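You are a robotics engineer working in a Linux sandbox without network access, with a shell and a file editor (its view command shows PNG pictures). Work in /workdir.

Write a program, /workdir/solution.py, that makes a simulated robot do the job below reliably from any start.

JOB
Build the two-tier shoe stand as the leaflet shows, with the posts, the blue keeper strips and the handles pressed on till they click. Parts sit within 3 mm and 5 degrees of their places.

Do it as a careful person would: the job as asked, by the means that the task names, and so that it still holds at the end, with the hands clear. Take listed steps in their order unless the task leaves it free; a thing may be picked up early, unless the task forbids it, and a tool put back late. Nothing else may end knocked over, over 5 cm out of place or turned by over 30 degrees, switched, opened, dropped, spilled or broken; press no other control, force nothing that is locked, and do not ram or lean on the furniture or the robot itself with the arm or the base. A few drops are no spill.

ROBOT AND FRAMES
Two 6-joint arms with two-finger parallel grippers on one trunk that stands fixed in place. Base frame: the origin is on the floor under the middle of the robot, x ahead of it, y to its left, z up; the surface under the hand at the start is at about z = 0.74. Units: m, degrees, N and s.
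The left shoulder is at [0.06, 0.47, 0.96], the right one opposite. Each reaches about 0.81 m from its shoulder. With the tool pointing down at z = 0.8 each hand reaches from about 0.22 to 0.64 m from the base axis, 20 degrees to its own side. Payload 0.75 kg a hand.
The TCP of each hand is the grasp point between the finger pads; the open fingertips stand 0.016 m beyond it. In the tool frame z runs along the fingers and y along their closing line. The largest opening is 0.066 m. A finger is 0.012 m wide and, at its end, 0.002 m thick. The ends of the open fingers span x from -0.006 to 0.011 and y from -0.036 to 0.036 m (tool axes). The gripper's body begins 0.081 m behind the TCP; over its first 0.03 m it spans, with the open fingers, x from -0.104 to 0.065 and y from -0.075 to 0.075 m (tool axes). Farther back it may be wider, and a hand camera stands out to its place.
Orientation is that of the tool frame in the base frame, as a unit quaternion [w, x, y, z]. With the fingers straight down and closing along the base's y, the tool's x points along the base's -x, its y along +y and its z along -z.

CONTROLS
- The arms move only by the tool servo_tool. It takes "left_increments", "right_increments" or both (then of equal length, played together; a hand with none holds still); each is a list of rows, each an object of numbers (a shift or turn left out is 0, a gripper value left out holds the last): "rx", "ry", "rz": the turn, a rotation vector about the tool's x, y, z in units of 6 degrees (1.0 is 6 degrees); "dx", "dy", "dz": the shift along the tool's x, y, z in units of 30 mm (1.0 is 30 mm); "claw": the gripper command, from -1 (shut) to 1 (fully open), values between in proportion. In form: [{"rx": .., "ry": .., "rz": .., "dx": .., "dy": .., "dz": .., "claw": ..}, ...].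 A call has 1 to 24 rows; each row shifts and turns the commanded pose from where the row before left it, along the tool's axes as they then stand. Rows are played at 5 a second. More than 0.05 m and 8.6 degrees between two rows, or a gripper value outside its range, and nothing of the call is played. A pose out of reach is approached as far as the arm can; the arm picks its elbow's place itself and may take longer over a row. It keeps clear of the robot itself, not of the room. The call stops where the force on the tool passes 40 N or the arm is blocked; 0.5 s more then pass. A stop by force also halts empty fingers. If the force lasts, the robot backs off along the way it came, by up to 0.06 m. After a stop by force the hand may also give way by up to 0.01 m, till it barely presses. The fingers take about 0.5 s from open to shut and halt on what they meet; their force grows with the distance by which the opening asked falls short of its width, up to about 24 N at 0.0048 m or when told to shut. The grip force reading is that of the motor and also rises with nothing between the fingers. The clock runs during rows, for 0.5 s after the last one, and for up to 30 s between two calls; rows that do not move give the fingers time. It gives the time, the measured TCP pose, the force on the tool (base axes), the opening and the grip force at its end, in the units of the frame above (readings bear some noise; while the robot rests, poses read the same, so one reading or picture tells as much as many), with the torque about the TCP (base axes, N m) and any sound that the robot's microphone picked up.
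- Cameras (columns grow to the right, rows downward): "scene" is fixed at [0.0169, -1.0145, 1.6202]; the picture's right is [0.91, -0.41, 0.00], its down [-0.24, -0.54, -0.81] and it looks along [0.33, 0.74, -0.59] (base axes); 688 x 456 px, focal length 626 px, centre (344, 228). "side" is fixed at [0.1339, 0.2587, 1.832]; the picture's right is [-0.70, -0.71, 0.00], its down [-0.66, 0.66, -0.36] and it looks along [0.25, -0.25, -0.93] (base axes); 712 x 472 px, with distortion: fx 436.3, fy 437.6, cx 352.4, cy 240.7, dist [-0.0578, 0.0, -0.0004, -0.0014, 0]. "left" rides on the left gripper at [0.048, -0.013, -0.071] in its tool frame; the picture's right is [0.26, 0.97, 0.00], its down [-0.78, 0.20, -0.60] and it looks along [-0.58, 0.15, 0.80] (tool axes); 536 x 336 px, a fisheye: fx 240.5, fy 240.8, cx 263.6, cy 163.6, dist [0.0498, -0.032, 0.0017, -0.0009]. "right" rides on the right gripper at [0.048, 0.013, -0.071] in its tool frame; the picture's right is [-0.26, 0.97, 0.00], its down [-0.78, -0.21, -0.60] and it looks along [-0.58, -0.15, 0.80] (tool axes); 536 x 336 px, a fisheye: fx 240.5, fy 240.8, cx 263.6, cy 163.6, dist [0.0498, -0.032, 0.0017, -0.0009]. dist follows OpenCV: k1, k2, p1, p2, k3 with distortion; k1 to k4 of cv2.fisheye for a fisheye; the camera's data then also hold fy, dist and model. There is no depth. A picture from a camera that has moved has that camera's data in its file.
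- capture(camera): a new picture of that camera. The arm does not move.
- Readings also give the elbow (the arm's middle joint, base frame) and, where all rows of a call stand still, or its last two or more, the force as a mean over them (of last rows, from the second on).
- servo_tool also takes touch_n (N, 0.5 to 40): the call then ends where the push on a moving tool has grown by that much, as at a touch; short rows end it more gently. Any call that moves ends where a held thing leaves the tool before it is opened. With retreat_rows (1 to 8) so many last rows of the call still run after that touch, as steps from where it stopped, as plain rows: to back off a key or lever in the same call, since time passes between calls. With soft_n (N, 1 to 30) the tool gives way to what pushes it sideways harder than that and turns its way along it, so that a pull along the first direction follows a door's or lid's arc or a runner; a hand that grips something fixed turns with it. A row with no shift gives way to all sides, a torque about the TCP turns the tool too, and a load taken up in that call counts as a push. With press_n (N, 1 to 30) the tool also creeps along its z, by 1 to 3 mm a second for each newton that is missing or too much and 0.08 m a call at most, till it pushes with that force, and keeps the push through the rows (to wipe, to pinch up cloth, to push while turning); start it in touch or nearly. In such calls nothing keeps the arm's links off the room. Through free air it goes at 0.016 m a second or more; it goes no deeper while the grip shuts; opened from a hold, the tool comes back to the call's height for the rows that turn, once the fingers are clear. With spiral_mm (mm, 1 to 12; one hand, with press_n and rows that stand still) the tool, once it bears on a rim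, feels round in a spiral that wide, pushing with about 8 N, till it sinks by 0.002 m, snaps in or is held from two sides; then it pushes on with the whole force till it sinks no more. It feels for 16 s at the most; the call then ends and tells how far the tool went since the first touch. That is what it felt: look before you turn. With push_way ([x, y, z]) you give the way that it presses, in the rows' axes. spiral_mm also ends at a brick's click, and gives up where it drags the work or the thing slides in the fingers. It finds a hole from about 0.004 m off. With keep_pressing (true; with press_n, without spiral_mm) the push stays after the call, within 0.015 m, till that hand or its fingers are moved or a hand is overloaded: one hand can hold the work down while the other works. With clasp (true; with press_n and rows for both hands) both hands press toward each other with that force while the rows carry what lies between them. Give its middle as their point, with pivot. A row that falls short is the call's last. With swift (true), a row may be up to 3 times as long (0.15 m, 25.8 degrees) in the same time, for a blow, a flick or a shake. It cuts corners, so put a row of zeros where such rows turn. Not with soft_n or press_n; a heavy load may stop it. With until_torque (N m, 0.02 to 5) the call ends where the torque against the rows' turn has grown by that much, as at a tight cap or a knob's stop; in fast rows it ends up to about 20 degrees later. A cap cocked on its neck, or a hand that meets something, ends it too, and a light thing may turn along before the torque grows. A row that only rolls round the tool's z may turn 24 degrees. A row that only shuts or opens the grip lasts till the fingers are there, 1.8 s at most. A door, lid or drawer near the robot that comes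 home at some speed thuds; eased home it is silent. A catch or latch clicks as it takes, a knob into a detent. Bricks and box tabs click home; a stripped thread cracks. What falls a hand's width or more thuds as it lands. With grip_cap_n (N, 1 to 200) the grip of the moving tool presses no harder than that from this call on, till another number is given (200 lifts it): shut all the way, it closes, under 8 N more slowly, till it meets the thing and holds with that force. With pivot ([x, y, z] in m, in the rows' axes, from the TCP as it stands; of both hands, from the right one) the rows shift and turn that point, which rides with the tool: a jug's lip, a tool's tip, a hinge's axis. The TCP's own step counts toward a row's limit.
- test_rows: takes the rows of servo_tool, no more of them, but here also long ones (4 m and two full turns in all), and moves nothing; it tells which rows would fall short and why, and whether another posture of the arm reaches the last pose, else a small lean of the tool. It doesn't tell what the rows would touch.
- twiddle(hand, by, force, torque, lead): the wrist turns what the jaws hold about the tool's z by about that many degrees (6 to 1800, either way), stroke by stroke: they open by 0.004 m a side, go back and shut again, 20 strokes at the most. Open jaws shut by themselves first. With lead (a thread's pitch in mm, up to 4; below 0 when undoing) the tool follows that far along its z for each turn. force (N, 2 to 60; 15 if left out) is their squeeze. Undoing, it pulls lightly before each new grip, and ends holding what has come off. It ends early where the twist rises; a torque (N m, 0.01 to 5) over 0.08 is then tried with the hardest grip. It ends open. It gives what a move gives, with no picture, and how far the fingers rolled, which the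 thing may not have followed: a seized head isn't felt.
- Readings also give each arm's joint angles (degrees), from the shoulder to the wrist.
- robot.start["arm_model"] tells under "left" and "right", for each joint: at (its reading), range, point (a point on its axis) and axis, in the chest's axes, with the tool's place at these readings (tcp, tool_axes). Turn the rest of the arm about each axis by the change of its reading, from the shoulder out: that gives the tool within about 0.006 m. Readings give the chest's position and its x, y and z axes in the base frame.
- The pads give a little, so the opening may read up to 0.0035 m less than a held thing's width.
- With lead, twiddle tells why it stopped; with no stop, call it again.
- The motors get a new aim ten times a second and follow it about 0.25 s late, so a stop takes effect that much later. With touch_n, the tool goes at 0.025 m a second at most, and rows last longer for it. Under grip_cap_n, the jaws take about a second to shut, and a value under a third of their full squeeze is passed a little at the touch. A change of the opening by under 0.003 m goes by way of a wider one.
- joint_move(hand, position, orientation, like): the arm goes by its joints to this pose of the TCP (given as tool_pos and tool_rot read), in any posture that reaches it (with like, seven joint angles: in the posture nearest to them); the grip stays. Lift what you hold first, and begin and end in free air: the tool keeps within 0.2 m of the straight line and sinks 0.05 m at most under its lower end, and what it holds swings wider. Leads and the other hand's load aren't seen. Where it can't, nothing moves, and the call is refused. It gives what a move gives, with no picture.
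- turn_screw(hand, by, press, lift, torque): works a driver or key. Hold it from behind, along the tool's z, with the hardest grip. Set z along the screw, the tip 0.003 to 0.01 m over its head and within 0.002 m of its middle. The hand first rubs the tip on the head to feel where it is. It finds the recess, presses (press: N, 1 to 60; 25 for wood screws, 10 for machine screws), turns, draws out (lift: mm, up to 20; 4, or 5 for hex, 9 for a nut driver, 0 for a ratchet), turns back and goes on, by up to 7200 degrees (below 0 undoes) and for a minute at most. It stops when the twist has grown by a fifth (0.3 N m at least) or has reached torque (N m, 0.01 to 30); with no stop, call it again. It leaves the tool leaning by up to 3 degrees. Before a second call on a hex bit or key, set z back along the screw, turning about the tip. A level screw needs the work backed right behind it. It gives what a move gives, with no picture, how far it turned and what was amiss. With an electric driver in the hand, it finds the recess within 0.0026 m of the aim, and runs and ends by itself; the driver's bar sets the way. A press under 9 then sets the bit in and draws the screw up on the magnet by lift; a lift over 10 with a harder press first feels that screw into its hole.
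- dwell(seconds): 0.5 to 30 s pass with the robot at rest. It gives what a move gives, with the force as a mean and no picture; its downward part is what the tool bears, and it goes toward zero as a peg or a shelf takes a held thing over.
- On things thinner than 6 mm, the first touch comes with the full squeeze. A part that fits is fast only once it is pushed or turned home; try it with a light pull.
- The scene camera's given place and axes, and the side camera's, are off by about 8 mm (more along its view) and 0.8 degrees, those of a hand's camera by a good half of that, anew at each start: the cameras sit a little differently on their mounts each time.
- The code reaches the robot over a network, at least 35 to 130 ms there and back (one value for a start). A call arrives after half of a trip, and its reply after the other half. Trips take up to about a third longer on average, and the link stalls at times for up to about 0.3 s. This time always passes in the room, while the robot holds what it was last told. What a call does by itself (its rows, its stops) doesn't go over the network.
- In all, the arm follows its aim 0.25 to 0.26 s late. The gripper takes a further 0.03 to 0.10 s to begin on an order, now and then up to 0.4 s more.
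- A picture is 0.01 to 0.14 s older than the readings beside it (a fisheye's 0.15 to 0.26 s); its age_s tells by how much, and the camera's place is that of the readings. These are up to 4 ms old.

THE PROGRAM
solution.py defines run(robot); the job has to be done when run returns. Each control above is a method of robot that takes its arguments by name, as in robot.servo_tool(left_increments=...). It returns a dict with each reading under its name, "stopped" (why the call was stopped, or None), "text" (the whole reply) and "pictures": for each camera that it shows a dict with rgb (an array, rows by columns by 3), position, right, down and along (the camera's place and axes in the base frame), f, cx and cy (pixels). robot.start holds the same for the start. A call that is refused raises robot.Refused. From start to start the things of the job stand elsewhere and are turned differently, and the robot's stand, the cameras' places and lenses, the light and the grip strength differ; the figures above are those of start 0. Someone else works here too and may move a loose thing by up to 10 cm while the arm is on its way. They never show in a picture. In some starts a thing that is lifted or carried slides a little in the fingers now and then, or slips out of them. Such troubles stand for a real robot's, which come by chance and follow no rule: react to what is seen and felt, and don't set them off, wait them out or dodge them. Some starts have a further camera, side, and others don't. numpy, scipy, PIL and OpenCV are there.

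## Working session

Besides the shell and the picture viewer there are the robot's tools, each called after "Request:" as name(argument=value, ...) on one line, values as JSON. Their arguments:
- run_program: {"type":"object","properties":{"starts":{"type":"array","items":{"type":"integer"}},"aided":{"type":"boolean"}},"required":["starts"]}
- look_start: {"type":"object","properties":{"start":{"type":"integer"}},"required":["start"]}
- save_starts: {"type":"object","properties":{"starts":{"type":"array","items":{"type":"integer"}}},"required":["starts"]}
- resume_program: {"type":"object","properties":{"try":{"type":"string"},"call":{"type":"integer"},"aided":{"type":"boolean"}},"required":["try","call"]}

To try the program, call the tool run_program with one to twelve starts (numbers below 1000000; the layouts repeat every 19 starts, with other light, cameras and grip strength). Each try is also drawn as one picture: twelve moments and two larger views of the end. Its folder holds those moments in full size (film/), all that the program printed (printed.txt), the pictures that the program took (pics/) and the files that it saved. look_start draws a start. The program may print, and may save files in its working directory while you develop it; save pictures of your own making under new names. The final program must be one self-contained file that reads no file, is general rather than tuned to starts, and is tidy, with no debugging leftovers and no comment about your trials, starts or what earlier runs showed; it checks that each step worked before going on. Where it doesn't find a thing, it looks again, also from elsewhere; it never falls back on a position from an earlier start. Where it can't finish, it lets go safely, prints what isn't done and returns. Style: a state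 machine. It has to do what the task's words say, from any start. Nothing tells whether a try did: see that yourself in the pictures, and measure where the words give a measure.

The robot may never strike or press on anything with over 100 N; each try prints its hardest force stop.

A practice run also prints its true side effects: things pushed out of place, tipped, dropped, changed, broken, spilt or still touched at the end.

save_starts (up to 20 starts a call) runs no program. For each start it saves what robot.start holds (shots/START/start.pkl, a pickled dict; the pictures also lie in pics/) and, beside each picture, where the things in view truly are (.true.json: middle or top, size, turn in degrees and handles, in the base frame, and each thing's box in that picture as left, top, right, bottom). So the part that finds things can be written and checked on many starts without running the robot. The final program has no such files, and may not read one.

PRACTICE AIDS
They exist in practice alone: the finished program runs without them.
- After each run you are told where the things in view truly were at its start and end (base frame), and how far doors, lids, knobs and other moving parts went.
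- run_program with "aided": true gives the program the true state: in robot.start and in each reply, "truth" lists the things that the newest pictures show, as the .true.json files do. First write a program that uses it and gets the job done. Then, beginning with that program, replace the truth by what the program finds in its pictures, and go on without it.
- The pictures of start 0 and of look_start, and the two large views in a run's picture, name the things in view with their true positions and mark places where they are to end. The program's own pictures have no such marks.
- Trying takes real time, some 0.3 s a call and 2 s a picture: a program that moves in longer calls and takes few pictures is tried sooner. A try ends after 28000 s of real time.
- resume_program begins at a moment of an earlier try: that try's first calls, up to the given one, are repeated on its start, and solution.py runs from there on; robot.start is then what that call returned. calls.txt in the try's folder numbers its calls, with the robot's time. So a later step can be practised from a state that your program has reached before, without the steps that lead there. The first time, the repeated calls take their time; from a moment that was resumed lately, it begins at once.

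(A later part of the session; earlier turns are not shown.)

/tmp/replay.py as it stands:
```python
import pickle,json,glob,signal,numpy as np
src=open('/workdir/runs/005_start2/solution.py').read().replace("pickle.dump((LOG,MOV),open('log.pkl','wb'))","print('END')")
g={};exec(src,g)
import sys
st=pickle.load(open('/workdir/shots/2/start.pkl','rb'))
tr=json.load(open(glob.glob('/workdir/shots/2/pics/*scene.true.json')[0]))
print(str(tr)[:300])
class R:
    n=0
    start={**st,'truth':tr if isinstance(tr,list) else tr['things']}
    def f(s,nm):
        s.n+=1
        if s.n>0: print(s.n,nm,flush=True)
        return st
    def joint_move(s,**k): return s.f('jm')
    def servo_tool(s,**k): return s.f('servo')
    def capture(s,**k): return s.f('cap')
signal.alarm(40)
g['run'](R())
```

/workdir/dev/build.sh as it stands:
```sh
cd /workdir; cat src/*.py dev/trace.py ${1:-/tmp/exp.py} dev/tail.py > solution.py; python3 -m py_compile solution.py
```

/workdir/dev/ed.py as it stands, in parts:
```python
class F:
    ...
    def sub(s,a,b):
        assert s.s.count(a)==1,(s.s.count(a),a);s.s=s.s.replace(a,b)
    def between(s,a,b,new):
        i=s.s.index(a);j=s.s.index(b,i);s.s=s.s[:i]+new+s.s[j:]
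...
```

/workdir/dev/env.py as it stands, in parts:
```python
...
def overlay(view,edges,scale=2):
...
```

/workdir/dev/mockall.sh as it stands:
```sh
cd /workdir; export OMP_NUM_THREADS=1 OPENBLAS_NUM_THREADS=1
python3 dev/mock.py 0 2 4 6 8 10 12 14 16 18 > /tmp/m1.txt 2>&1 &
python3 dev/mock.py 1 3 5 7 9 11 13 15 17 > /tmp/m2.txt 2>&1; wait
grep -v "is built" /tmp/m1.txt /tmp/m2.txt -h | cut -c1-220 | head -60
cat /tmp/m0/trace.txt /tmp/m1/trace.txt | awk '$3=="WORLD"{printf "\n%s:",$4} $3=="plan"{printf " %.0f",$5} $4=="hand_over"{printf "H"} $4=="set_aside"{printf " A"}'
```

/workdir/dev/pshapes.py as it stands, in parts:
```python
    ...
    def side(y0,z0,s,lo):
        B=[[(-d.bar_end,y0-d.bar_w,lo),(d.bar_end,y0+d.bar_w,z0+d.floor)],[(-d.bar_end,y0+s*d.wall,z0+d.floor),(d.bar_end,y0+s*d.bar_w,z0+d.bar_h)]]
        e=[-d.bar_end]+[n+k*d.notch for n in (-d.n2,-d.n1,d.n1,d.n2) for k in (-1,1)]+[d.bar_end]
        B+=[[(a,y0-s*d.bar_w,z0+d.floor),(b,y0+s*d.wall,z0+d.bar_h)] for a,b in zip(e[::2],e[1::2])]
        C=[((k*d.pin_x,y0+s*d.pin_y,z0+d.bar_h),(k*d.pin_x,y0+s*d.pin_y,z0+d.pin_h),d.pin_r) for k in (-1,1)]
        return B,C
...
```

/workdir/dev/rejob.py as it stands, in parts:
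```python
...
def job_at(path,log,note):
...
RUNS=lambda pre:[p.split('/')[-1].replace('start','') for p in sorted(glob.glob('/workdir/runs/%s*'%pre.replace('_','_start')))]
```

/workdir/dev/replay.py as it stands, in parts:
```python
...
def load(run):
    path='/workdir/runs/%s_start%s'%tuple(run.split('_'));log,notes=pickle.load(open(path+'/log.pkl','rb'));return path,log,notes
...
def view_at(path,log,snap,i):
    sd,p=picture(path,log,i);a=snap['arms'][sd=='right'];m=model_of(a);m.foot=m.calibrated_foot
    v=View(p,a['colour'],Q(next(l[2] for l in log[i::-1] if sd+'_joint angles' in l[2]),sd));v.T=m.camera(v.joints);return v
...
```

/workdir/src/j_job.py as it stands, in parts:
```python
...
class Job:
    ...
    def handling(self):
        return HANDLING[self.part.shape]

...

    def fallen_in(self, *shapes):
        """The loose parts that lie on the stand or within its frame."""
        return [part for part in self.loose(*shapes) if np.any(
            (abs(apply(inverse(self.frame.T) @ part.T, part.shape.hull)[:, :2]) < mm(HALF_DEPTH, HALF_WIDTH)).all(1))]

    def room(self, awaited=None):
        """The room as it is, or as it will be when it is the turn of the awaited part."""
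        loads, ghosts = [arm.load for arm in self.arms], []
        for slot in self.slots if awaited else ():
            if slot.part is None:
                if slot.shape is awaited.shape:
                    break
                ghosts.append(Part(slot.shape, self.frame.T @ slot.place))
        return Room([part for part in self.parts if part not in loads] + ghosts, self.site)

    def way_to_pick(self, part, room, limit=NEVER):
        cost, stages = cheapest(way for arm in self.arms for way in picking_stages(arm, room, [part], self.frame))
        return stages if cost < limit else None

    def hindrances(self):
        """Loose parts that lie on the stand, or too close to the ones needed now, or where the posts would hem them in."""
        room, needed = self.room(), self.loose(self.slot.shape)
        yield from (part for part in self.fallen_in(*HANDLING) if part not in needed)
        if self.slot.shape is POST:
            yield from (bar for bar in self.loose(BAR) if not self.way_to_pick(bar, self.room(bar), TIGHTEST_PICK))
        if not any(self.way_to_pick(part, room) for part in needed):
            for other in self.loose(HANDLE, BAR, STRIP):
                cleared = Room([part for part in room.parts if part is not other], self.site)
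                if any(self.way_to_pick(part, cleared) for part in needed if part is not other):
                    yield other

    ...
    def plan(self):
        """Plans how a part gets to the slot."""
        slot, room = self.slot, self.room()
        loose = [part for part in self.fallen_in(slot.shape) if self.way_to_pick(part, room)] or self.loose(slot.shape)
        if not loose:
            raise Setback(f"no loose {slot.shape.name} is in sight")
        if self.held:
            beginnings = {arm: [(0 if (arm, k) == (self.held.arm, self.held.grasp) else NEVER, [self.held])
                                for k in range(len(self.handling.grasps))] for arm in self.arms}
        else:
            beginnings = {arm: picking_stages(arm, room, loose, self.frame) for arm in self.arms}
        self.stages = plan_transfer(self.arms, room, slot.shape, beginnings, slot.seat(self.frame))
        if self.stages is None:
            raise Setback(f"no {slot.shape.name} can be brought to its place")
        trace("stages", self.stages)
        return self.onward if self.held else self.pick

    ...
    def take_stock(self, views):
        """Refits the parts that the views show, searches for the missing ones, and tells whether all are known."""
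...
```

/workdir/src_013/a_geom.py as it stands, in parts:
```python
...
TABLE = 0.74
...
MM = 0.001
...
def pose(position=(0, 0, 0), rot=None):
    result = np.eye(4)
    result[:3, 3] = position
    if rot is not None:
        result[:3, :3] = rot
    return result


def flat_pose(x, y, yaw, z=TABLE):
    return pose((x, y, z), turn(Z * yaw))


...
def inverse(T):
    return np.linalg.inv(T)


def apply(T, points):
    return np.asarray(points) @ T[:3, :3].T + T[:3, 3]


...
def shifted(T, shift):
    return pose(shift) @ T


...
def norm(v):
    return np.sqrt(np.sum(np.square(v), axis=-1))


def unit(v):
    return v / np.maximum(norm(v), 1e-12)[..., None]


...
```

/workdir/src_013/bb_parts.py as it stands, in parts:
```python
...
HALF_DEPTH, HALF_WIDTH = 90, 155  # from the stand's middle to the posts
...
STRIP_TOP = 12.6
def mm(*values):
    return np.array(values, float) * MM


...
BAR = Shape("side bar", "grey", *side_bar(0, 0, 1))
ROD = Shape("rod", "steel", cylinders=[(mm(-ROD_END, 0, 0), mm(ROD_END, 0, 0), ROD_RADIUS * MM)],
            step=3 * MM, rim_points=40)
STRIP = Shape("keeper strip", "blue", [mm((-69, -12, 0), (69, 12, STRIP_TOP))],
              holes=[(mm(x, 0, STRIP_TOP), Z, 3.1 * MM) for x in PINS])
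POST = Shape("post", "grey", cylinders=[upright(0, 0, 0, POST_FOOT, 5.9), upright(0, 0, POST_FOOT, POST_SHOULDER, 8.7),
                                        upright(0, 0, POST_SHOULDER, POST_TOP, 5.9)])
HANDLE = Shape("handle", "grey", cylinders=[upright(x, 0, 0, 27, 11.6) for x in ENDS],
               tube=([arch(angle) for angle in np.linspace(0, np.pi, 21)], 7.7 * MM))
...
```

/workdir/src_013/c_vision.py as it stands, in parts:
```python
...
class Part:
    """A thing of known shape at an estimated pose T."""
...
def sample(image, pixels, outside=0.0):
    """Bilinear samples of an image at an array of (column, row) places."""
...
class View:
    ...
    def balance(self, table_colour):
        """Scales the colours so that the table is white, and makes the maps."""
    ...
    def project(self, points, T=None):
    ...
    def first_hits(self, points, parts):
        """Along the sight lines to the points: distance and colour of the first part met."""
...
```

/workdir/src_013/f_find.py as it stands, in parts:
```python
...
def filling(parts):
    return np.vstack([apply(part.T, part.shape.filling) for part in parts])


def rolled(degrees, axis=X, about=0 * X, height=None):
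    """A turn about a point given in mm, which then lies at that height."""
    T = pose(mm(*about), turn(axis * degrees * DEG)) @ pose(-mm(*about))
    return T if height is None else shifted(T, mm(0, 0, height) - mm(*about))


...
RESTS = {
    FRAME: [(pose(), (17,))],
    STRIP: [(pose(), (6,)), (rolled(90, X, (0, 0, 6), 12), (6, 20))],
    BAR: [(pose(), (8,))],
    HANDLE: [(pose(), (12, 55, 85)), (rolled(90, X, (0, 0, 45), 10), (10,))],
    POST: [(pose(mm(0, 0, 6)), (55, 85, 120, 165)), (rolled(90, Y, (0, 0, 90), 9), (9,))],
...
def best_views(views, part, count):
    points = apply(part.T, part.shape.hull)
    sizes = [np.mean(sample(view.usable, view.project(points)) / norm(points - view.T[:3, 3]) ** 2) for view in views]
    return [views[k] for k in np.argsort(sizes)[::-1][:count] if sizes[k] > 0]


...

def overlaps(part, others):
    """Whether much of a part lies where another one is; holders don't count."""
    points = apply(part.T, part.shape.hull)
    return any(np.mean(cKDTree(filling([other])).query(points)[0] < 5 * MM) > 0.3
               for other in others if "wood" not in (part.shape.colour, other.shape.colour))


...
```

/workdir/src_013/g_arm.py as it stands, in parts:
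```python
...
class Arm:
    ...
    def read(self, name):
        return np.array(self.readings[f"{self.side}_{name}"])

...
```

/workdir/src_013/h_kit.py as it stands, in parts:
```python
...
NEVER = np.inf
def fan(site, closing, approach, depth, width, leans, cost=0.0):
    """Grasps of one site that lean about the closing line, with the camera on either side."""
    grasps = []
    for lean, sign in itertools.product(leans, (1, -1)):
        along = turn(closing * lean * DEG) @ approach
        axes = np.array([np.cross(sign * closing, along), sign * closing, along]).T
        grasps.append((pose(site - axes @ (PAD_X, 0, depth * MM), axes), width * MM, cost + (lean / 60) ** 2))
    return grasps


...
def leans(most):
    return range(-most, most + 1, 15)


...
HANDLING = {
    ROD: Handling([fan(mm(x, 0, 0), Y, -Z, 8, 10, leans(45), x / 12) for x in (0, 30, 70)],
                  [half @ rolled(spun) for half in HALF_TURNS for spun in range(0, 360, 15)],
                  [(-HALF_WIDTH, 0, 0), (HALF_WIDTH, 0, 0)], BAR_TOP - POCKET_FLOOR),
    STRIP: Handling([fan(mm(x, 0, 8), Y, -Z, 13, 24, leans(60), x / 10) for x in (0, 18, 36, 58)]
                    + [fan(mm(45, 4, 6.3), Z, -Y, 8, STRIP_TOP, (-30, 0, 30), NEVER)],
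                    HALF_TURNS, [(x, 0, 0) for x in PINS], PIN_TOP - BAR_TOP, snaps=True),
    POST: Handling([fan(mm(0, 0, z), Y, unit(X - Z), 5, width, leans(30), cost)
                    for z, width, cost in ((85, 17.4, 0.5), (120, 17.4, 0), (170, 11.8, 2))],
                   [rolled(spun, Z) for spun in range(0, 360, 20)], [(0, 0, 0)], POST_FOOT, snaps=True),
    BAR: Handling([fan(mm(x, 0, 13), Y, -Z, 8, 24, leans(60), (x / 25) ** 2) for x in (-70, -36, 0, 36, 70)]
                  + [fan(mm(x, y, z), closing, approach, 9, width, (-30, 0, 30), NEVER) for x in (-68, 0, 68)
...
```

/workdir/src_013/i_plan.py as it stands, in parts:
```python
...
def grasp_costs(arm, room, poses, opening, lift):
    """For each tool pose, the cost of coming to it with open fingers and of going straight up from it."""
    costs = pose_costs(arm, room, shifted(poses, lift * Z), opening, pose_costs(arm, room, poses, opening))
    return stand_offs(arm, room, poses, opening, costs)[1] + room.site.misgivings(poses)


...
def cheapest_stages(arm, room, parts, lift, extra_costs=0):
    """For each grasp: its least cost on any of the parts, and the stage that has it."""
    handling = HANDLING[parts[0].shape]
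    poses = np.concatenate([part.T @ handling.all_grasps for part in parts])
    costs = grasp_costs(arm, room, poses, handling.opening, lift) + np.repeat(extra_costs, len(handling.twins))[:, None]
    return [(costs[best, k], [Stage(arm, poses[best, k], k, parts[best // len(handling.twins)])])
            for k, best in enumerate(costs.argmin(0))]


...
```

```bash
cd /workdir; python3 - <<'E'
exec(open('dev/ed.py').read())
with F('h') as f:
    f.sub('''    """Grasps of one site that lean about the closing line, with the camera on either side."""''',
'''    """Grasps of one site that lean about the closing line, each with its cost for fitting the part."""''')
    f.sub('''leans(45), x / 12) for x in (0, 30, 70)],
''','''leans(45), x / 12) for x in (0, 30, 70)]
                  + [fan(mm(x, 0, 0), Y, -Z, 12.5, 10, (-30, 0, 30), NEVER) for x in (0, 60)],
''')
    f.sub('''                    + [fan(mm(45, 4, 6.3), Z, -Y, 8, STRIP_TOP, (-30, 0, 30), NEVER)],
''','''                    + [fan(mm(45, 4, 6.3), Z, -Y, 8, STRIP_TOP, (-30, 0, 30), NEVER),
                       fan(mm(45, 0, 4.6), Y, Z, 13, 24, (-30, 0, 30), NEVER)],
''')
    f.sub('''(120, 17.4, 0), (170, 11.8, 2))],
''','''(120, 17.4, 0), (170, 11.8, 2))]
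                   + [fan(mm(0, 0, z), Y, X, 12, 17.4, (-20, 0, 20, 40), NEVER) for z in (40, 120)],
''')
with F('i') as f:
    f.sub('''    costs = grasp_costs(arm, room, poses, handling.opening, lift) + np.repeat(extra_costs, len(handling.twins))[:, None]
''','''    costs = grasp_costs(arm, room, poses, handling.opening, lift) + 4 * (handling.fitting_costs == NEVER)
    costs += np.repeat(extra_costs, len(handling.twins))[:, None]
''')
with F('f') as f:
    f.sub('''def overlaps(part, others):''','''def is_toppled(part):
    """Whether a loose part's middle is higher or lower than in its usual way of resting."""
    middle = part.shape.hull.mean(0)
    return abs(apply(part.T, middle)[2] - TABLE - apply(RESTS[part.shape][0][0], middle)[2]) > 5 * MM


def overlaps(part, others):''')
with F('j') as f:
    f.between('''    def fallen_in(self, *shapes):''','''    def room(self''','''    def is_fallen_in(self, part):
        """Whether a loose part lies on the stand or within its frame."""
        points = apply(inverse(self.frame.T) @ part.T, part.shape.hull)
        return (abs(points[:, :2]) < mm(HALF_DEPTH, HALF_WIDTH)).all(1).any()

''')
    f.sub('''(part for part in self.fallen_in(*HANDLING) if part not in needed)''','''(part for part in self.loose(*HANDLING) if self.is_fallen_in(part) and part not in needed)''')
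    f.sub('''        slot, room = self.slot, self.room()
        loose = [part for part in self.fallen_in(slot.shape) if self.way_to_pick(part, room)] or self.loose(slot.shape)
''','''        slot, room, loose = self.slot, self.room(), self.loose(self.slot.shape)
        fallen = [part for part in loose if self.is_fallen_in(part) or is_toppled(part)]
        loose = [part for part in fallen if self.way_to_pick(part, room)] or loose
''')
    f.sub('''"""Plans how a part gets to the slot."""''','''"""Plans how a part gets to the slot; one that has fallen goes first."""''')
E
cat dev/ed.py; grep -n "def room" -B8 src/j_job.py | head -20
export OMP_NUM_THREADS=1 OPENBLAS_NUM_THREADS=1
(N=14 timeout 550 python3 dev/mockfall.py 100 post strip > /tmp/f1.txt 2>&1 & N=14 timeout 550 python3 dev/mockfall.py 101 rod > /tmp/f2.txt 2>&1; wait); cat /tmp/f1.txt /tmp/f2.txt | cut -c1-150
```

```text
class F:
    def __init__(s,name):
        import glob;s.p=glob.glob('/workdir/src/'+name+'_*.py')[0] if '.' not in name else '/workdir/'+name;s.s=open(s.p).read()
    def sub(s,a,b):
        assert s.s.count(a)==1,(s.s.count(a),a);s.s=s.s.replace(a,b)
    def between(s,a,b,new):
        i=s.s.index(a);j=s.s.index(b,i);s.s=s.s[:i]+new+s.s[j:]
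    def __enter__(s): return s
    def __exit__(s,t,*a):
        if t is None: open(s.p,'w').write(s.s)
50-    def loose(self, *shapes):
51-        return [part for shape in shapes for part in self.parts if part.shape is shape and part not in self.stand()]
52-
53-    def is_fallen_in(self, part):
54-        """Whether a loose part lies on the stand or within its frame."""
55-        points = apply(inverse(self.frame.T) @ part.T, part.shape.hull)
56-        return (abs(points[:, :2]) < mm(HALF_DEPTH, HALF_WIDTH)).all(1).any()
57-
58:    def room(self, awaited=None):
post OK  world 14 slot 10 rest 0 at [-140. -150.    8.] yaw 108 H cpu 6
post OK  world 9 slot 9 rest 0 at [-143.   28.    8.] yaw 97 HH cpu 5
post OK  world 15 slot 10 rest 0 at [-145. -259.    8.] yaw 96 H cpu 5
post OK  world 4 slot 10 rest 0 at [-133. -211.    8.] yaw 133 AH cpu 7
post OK  world 7 slot 9 rest 0 at [-144.  163.    8.] yaw 72 HH cpu 5
post OK  world 1 slot 8 rest 0 at [ -31. -208.    8.] yaw 2 HH cpu 6
post OK  world 8 slot 7 rest 0 at [ 6. 59. 39.] yaw 40  cpu 3
post OK  world 11 slot 10 rest 0 at [ -70. -360.    8.] yaw 16 H cpu 5
post OK  world 9 slot 8 rest 0 at [-124. -308.    8.] yaw 108 H cpu 4
post OK  world 11 slot 10 rest 0 at [-274. -419.    8.] yaw 75 H cpu 4
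post OK  world 15 slot 10 rest 0 at [-162. -140.    8.] yaw 83 H cpu 5
post OK  world 5 slot 8 rest 0 at [ -99. -535.    8.] yaw 12 HH cpu 6
post OK  world 9 slot 10 rest 0 at [-117. -326.    8.] yaw 124 H cpu 5
post OK  world 11 slot 7 rest 0 at [28. 81. 39.] yaw 150 HH cpu 4
strip OK  world 2 slot 6 rest 0 at [-36.  32.  43.] yaw 80 H cpu 8
strip OK  world 14 slot 5 rest 1 at [  37. -128.   36.] yaw 115 HH cpu 9
strip OK  world 17 slot 6 rest 1 at [19. 87. 36.] yaw 167 HH cpu 9
strip OK  world 15 slot 17 rest 2 at [-173.  122.    7.] yaw 127 H cpu 8
strip OK  world 12 slot 6 rest 0 at [-180.  148.   12.] yaw 49 HH cpu 8
strip OK  world 3 slot 18 rest 1 at [-209.   15.    6.] yaw 88 H cpu 12
strip OK  world 9 slot 18 rest 1 at [-49. 131. 182.] yaw 95 HH cpu 6
strip OK  world 18 slot 5 rest 2 at [ -39. -107.   37.] yaw 88  cpu 5
strip OK  world 13 slot 17 rest 0 at [-182.  -68.   12.] yaw 124 HH cpu 12
strip OK  world 14 slot 6 rest 0 at [-25. 104.  43.] yaw 18 H cpu 14
strip OK  world 8 slot 6 rest 0 at [-159.  213.   12.] yaw 100 HH cpu 13
strip OK  world 18 slot 5 rest 1 at [ -39. -222.    6.] yaw 144 HH cpu 12
strip OK  world 13 slot 6 rest 0 at [-27.  78.  43.] yaw 108 H cpu 8
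strip OK  world 14 slot 18 rest 1 at [-200.  -52.    6.] yaw 49 H cpu 10
rod OK  world 5 slot 16 rest 0 at [-28. 507.   5.] yaw 64 H cpu 13
rod OK  world 2 slot 14 rest 0 at [-38.  -2.  36.] yaw 136  cpu 10
rod OK  world 14 slot 13 rest 0 at [-51.  24.  36.] yaw 24  cpu 7
rod OK  world 17 slot 13 rest 0 at [ 19. 536.   5.] yaw 96 H cpu 9
rod OK  world 12 slot 14 rest 0 at [-40. 109.  36.] yaw 175  cpu 4
rod OK  world 8 slot 16 rest 0 at [-28.  49.  36.] yaw 130  cpu 6
rod OK  world 7 slot 16 rest 0 at [-10. 516.   5.] yaw 80 H cpu 10
rod OK  world 3 slot 13 rest 0 at [-14. 489.   5.] yaw 68 H cpu 15
rod OK  world 7 slot 16 rest 0 at [-48. 108.  36.] yaw 155  cpu 8
rod OK  world 13 slot 15 rest 0 at [-42.  30.  36.] yaw 125  cpu 7
rod OK  world 13 slot 13 rest 0 at [-44.  -2.  36.] yaw 156  cpu 9
rod OK  world 10 slot 13 rest 0 at [-31.  -7.  36.] yaw 30  cpu 13
rod OK  world 15 slot 13 rest 0 at [-19.  -5.  36.] yaw 43  cpu 6
rod OK  world 10 slot 15 rest 0 at [-1.  4. 36.] yaw 56  cpu 8
```

```bash
cd /workdir; cat dev/tstock.py dev/rejob.py
```

```text
exec(open('/workdir/dev/rejob.py').read())
tiles=[]
for run in RUNS(sys.argv[1]):
    path,log,notes=load(run)
    for k,n in enumerate(notes):
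        if n[1]!='look_again' or (len(sys.argv)>2 and not any(abs(n[0]-int(a))<6 for a in sys.argv[2:])): continue
        j=job_at(path,log,n);end=notes[k+1][0] if k+1<len(notes) else len(log);t=time.time()
        views=[view_at(path,log,n[2],i) for i in range(n[0],end) if log[i][0]=='capture'][:int(os.environ.get('N',99))];L=[];trace=lambda*a:L.append(a);old=list(j.parts)
        ok=j.take_stock(views);new=[p for p in j.parts if p not in old]
        print(run,n[0],len(views),ok,len(j.parts),[(p.shape.name,np.round(p.T[:3,3]/MM).tolist(),np.round(p.T[2,:3],2).tolist()) for p in new],'%.0fs'%(time.time()-t),flush=True)
        if os.environ.get('V'):
            for a in L:
                if a[0]!='stock' or .01<a[4]<.7 or any(b[0]=='score' for b in L[:[id(x) for x in L].index(id(a))]): print('   ',*a)
        for p in new or ([j.part] if os.environ.get('V') else []):
            for v in best_views(views,p,3):
                e=Edges(v,p,j.parts)
                if len(e.point): e.search(np.full(len(e.point),2))
                tiles.append(overlay(v,[e] if len(e.point) else [],1))
if tiles:
    tiles+=[tiles[0]*0]*(-len(tiles)%3);cv2.imwrite('/workdir/v/m.png',np.vstack([np.hstack(tiles[i:i+3]) for i in range(0,len(tiles),3)])[...,::-1])
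exec(open('/workdir/dev/replay.py').read())
class RA(FA):
    """arm that replays recorded pictures"""
    def joints(s): return Q(reading(s.log,s.at[0]),s.side)
    def _note(s,r):
        if s.load: s.load.T=s.T@inverse(s.grasp)
    def read(s,name): return np.array(reading(s.log,s.at[0])[s.side+'_'+name])
    @property
    def robot(s): return s
    def capture(s,camera):
        i=next(k for k in range(s.at[0]+1,len(s.log)) if s.log[k][0]=='capture');s.at[0]=i
        sd,p=picture(s.path,s.log,i);assert sd==camera;return {'pictures':{sd:p}}
def job_at(path,log,note):
    s=note[2];j=Job.__new__(Job);j.parts=[Part(SHAPES[n],T.copy()) for n,T in s['parts']];j.frame=j.parts[0];j.slots=leaflet_slots()
    for sl,(n,k) in zip(j.slots,s['slots']): sl.part=None if k is None else j.parts[k]
    j.slot=next((sl for sl in j.slots if sl.name==s['slot']),None);j.part=None if s['part'] is None else j.parts[s['part']];at=[note[0]-1]
    j.arms=[RA(sd,a,j.parts) for sd,a in zip(('left','right'),s['arms'])]
    for a,d in zip(j.arms,s['arms']): a.path,a.log,a.at,a.table_colour=path,log,at,d['colour']
    j.stages=[Stage(j.arms[sd=='right'],T,g) for sd,T,g in s['stages']]
    j.held=next((Stage(a,a.T,j.stages[0].grasp if j.stages else 0) for a in j.arms if a.load),None)
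    j.site=Site.__new__(Site);j.site.T=s['site'];j.site.mishaps=[];j.kit=[sl.shape for sl in j.slots]+HOLDERS;j.sounds=[]
    return j
RUNS=lambda pre:[p.split('/')[-1].replace('start','') for p in sorted(glob.glob('/workdir/runs/%s*'%pre.replace('_','_start')))]
```

```bash
cd /workdir; cat > dev/tpaint.py <<'E'
"""Paints a fallen part into recorded pictures and runs the search: python3 dev/tpaint.py seed count kind..."""
exec(open('/workdir/dev/rejob.py').read())
trace=lambda*a:L.append(a)
rng=np.random.default_rng(int(sys.argv[1]))
KINDS={'post':(POST,[rolled(90,Y,(0,0,90),9)]),'handle':(HANDLE,[rolled(90,X,(0,0,45),10)]),
 'strip':(STRIP,[rolled(90,X,(0,0,6.3),12),pose()]),
 'bar':(BAR,[rolled(90,X,(0,0,13),12),rolled(180,X,(0,0,14),14),rolled(270,X,(0,0,13),12)]),'rod':(ROD,[pose(mm(0,0,5))])}
COL={'grey':(.56,.61,.76),'blue':(.33,.43,.9),'steel':(.66,.80,.85)}
def paint(v,p,scene):
    px=v.project(apply(p.T,p.shape.skin));h,w=v.light.shape
    x0,y0=np.maximum(px.min(0)-4,0).astype(int);x1,y1=np.minimum(px.max(0)+5,(w,h)).astype(int)
    if x1<=x0+2 or y1<=y0+2: return
    g=np.stack(np.meshgrid(np.arange(2*x0,2*x1)/2-.25,np.arange(2*y0,2*y1)/2-.25),-1);u=(g-v.centre)/v.focal;r=norm(u)
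    a=np.linspace(0,1.45,400);s=a*a;k=v.dist;ang=np.interp(r,a*(1+s*(k[0]+s*(k[1]+s*(k[2]+s*k[3])))),a)
    rays=np.dstack([unit(u)*np.sin(ang)[...,None],np.cos(ang)]).reshape(-1,3)@v.T[:3,:3].T;eye=v.T[:3,3]
    d=v.first_hits(eye+rays,[p])[0];hit=np.isfinite(d);hit[hit]=d[hit]<v.first_hits(eye+rays[hit],scene)[0]
    P=(eye+rays*np.where(np.isfinite(d),d,np.nan)[:,None]).reshape(*r.shape,3)
    n=np.cross(np.gradient(P,axis=0),np.gradient(P,axis=1));nz=np.nan_to_num(unit(n)[...,2],nan=0)
    m=np.float32(hit.reshape(r.shape));col=np.float32((.55+.45*np.clip(nz,-.3,1))[...,None]*COL[p.shape.colour])*m[...,None]
    dn=lambda im:cv2.GaussianBlur(cv2.resize(im,(x1-x0,y1-y0),interpolation=cv2.INTER_AREA),(0,0),.7)
    free=1-v.black[y0:y1,x0:x1];m,col=dn(m)*free,dn(col)*free[...,None];gain=np.median((v.raw/np.maximum(v.rgb,1e-3)).reshape(-1,3),axis=0)
    v.raw=v.raw.copy();v.raw[y0:y1,x0:x1]=v.raw[y0:y1,x0:x1]*(1-m[...,None])+col*gain+m[...,None]*rng.normal(size=col.shape)*2;v.balance(v.table_colour)
EP=[]
for run in RUNS('012'):
    path,log,notes=load(run)
    EP+=[(run,path,log,n,notes[k+1]) for k,n in enumerate(notes) if n[1]=='look_again']
tiles=[]
for kind in sys.argv[3:]:
  for _ in range(int(sys.argv[2])):
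    run,path,log,n,after=EP[rng.integers(len(EP))];j=job_at(path,log,after);j.part=None;S,LY=KINDS[kind];L=[]
    views=[view_at(path,log,n[2],i) for i in range(n[0],after[0]) if log[i][0]=='capture'];tree=cKDTree(filling(j.parts));r=rng.integers(len(LY))
    for _ in range(5000):
        T=flat_pose(j.frame.T[0,3]+rng.uniform(-.22,.08),rng.uniform(-.5,.5),rng.uniform(0,6.28))@LY[r]@pose(-S.hull.mean(0)*(1,1,0))
        loc=apply(inverse(j.frame.T)@T,S.hull)
        if (abs(loc.mean(0)[:2])<mm(50,140)).all(): T=shifted(T,Z*.0305)
        pts=apply(T,S.skin)
        if pts[:,0].min()<j.frame.T[0,3]-.27 or loc[:,0].max()>.13: continue
        if sum(sample(v.usable,v.project(pts)).mean()>.7 for v in views)>=3 and tree.query(pts[pts[:,2]>pts[:,2].min()+.004])[0].min()>.003: break
    true=Part(S,T)
    for v in views: paint(v,true,j.parts)
    j.kit=j.kit+[S];old=list(j.parts);t=time.time();ok=j.take_stock(views);new=[p for p in j.parts if p not in old]
    err=[round(cKDTree(pts).query(apply(p.T,p.shape.skin))[0].max()/MM,1) for p in new];mid=[np.round(apply(p.T,S.flesh.mean(0))/MM-apply(T,S.flesh.mean(0))/MM,1) for p in new]
    print(kind,r,run,n[0],np.round(loc.mean(0)/MM),ok,err,mid,'%.0fs'%(time.time()-t),flush=True)
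    if not ok or max(err)>3.6:
        print('    ',[a[1:] for a in L if a[0]=='score' or a[1]==S.name][-5:]);tiles+=[overlay(v,[],1) for v in best_views(views,true,3)]
if tiles: cv2.imwrite('/workdir/v/m%s.png'%sys.argv[1],np.vstack([np.hstack(tiles[i:i+3]) for i in range(0,min(len(tiles),12),3)])[...,::-1])
E
export OMP_NUM_THREADS=1 OPENBLAS_NUM_THREADS=1
(timeout 550 python3 dev/tpaint.py 1 8 post strip rod > /tmp/f1.txt 2>&1 & timeout 550 python3 dev/tpaint.py 2 10 handle bar > /tmp/f2.txt 2>&1; wait); cat /tmp/f1.txt /tmp/f2.txt | cut -c1-330
```

```text
post 0 012_86 525 [-108. -188.    9.] True [np.float64(2.5)] [array([-0. , -0. ,  0.2])] 8s
post 0 012_87 493 [-116. -242.    9.] True [np.float64(0.5)] [array([-0.1, -0. ,  0.4])] 10s
post 0 012_89 529 [-182. -104.    9.] True [np.float64(1.7)] [array([-0.1,  0. ,  0.1])] 11s
post 0 012_86 151 [-201.   73.    9.] True [np.float64(1.4)] [array([ 0. , -0.1,  0.1])] 22s
post 0 012_89 529 [-30.  34.   9.] True [np.float64(1.7)] [array([ 0.1,  0.2, -0.2])] 12s
post 0 012_86 151 [-25. 101.   9.] True [np.float64(1.7)] [array([-0.1, -0. ,  0. ])] 18s
post 0 012_86 151 [-133.  184.    9.] True [np.float64(1.7)] [array([ 0. ,  0.1, -0.1])] 22s
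post 0 012_87 493 [  44. -288.    9.] True [np.float64(0.7)] [array([-0.3, -0. ,  0.5])] 13s
strip 0 012_92 310 [-2. 17. 12.] True [np.float64(12.1)] [array([-0.1,  1.4, -0.1])] 18s
     [(np.float64(0.69),), ('keeper strip', array([549.,  -8., 783.]), 360, 1.0, 323), ('keeper strip', array([548.,  -3., 785.]), 279, 0.82, 202), ('keeper strip', array([546.,   4., 783.]), 360, 1.0, 308), ('keeper strip', array([546.,   5., 775.]), 260, 0.81, 141)]
strip 1 012_89 529 [47. -9.  7.] True [np.float64(12.0)] [array([-0.1, -0.1, -1.3])] 13s
     [(np.float64(0.72),), ('keeper strip', array([566., -84., 770.]), 356, 0.97, 370), ('keeper strip', array([566., -84., 783.]), 355, 0.97, 390), ('keeper strip', array([566., -84., 783.]), 356, 0.97, 391), ('keeper strip', array([566., -84., 770.]), 355, 0.97, 370)]
strip 1 012_92 310 [ 32. -50.   7.] True [np.float64(12.0)] [array([-0.3,  2. , -1.1])] 15s
     [(np.float64(0.7),), ('keeper strip', array([572., -71., 783.]), 465, 1.0, 420), ('keeper strip', array([572., -71., 771.]), 438, 0.98, 314), ('keeper strip', array([572., -71., 770.]), 465, 1.0, 399), ('keeper strip', array([572., -71., 783.]), 465, 1.0, 422)]
strip 1 012_89 529 [-172.   69.    7.] True [np.float64(12.0)] [array([ 1.9,  0.4, -1.1])] 14s
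     [(np.float64(0.81),), ('keeper strip', array([357.,  20., 740.]), 564, 0.99, 507), ('keeper strip', array([352.,  18., 752.]), 514, 0.9, 353), ('keeper strip', array([357.,  20., 753.]), 564, 1.0, 537), ('keeper strip', array([362.,  21., 744.]), 513, 0.9, 326)]
strip 1 012_85 472 [14. 70.  7.] True [np.float64(12.0)] [array([ 0.8,  1.8, -1.4])] 15s
     [(np.float64(0.76),), ('keeper strip', array([614., 227., 770.]), 533, 0.99, 481), ('keeper strip', array([613., 221., 783.]), 430, 0.86, 292), ('keeper strip', array([614., 227., 783.]), 533, 0.99, 511), ('keeper strip', array([615., 231., 773.]), 412, 0.83, 252)]
strip 0 012_89 529 [-29.  -8.  12.] True [np.float64(2.6)] [array([ 0.3,  0. , -2.4])] 10s
strip 1 012_86 151 [-127.  160.    7.] True [np.float64(11.9)] [array([-0.1, -0. , -1.3])] 20s
     [(np.float64(0.78),), ('keeper strip', array([521., 280., 753.]), 506, 1.0, 492), ('keeper strip', array([516., 280., 750.]), 459, 0.9, 322), ('keeper strip', array([521., 280., 740.]), 506, 1.0, 465), ('keeper strip', array([526., 281., 742.]), 456, 0.9, 301)]
strip 0 012_86 151 [-30.  93.  12.] True [np.float64(12.0)] [array([ 0.5,  1.2, -1.9])] 19s
     [(np.float64(0.81),), ('keeper strip', array([616., 203., 783.]), 462, 1.0, 396), ('keeper strip', array([613., 196., 786.]), 294, 0.65, 145), ('keeper strip', array([611., 192., 783.]), 462, 1.0, 411), ('keeper strip', array([616., 203., 775.]), 286, 0.64, 141)]
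rod 0 012_87 493 [ -26. -277.   10.] True [np.float64(1.8)] [array([ 0.2, -0. , -0.5])] 9s
rod 0 012_86 525 [-191.  112.   10.] True [np.float64(1.7)] [array([ 0.1,  0.2, -0. ])] 10s
rod 0 012_89 529 [  72. -347.   10.] True [np.float64(2.0)] [array([-0. , -0.1,  0.4])] 10s
rod 0 012_86 525 [-134.   54.   10.] True [np.float64(3.1)] [array([-0.5, -1.9, -0.2])] 8s
rod 0 012_92 310 [  -6. -449.   10.] True [np.float64(1.7)] [array([ 0.1, -0.2,  0. ])] 19s
rod 0 012_85 472 [-3. -8. 10.] True [np.float64(3.7)] [array([ 1. , -1.5,  0.4])] 19s
     [('rod', array([496., 492., 757.]), 633, 0.81, 483), ('rod', array([583., 161., 917.]), 426, 0.66, 217), (np.float64(0.43),), ('rod', array([594., 153., 776.]), 570, 0.86, 371)]
rod 0 012_89 529 [  -1. -314.   10.] True [np.float64(2.2)] [array([ 0.2, -0. , -0.6])] 12s
rod 0 012_92 310 [   3. -402.   10.] True [np.float64(1.8)] [array([ 0.1, -0.2, -0.2])] 15s
handle 0 012_92 310 [  35. -420.   10.] True [np.float64(0.3)] [array([-0.1,  0.1,  0.1])] 13s
handle 0 012_86 151 [-47.  42.  10.] True [np.float64(0.4)] [array([-0.1, -0.1, -0.2])] 23s
handle 0 012_87 493 [  2. -31.  10.] True [np.float64(3.1)] [array([ 0.5,  0.3, -0.7])] 14s
handle 0 012_89 529 [-45.   1.  10.] True [np.float64(3.1)] [array([-0.3, -0.3, -0.6])] 15s
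handle 0 012_87 493 [-16.  -6.  10.] True [np.float64(3.1)] [array([-0.2, -0.4, -1.1])] 12s
handle 0 012_87 493 [ 12. -67.  10.] True [np.float64(0.3)] [array([ 0.1, -0.1, -0.1])] 14s
handle 0 012_86 151 [-26.  83.  10.] True [np.float64(3.0)] [array([-0.4, -0.1, -0.5])] 25s
handle 0 012_87 493 [   0. -256.   10.] True [np.float64(0.3)] [array([-0.2, -0.1,  0.2])] 13s
handle 0 012_85 472 [-45. -11.  10.] True [np.float64(0.3)] [array([ 0.,  0., -0.])] 17s
handle 0 012_92 310 [   9. -394.   10.] True [np.float64(0.3)] [array([-0. , -0. ,  0.1])] 16s
bar 1 012_85 472 [ 18. -61.  16.] True [np.float64(0.5)] [array([ 0.1,  0.1, -0.1])] 23s
bar 1 012_92 310 [  41. -438.   16.] True [np.float64(0.3)] [array([ 0.1, -0.2, -0.1])] 19s
bar 0 012_85 472 [-18.  50.  12.] True [np.float64(0.3)] [array([ 0. ,  0.1, -0.2])] 21s
bar 1 012_85 472 [20. 51. 16.] True [np.float64(0.1)] [array([-0. , -0. ,  0.1])] 19s
bar 2 012_85 472 [-29. -14.  12.] True [np.float64(0.4)] [array([ 0.1,  0. , -0.3])] 21s
bar 2 012_89 529 [-48.  -1.  12.] False [] [] 35s
     [('side bar', array([530.,  14., 753.]), 108, 0.29, -18), ('side bar', array([535.,   0., 766.]), 104, 0.29, -19), ('side bar', array([536.,   2., 766.]), 89, 0.24, -49), ('side bar', array([530.,  14., 753.]), 108, 0.28, -38), ('side bar', array([546.,  -2., 753.]), 72, 0.19, -129)]
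bar 1 012_89 529 [-126.  152.   16.] True [np.float64(0.2)] [array([ 0.1,  0.1, -0. ])] 25s
bar 0 012_85 472 [-132.   94.   12.] True [np.float64(0.4)] [array([-0. ,  0.2, -0.2])] 26s
bar 1 012_86 525 [-172.  152.   16.] True [np.float64(0.5)] [array([-0. ,  0.1, -0. ])] 21s
bar 2 012_86 151 [-174.   64.   12.] True [np.float64(0.3)] [array([ 0. ,  0.1, -0.2])] 30s
```

```bash
cd /workdir; rm -rf src_013; cp -r src src_013; sh dev/build.sh; grep -c "_dropping_play" solution.py; (setsid nohup sh dev/mockall.sh > /tmp/mockall.txt 2>&1 &) ; echo started
```

```text
0
started
```

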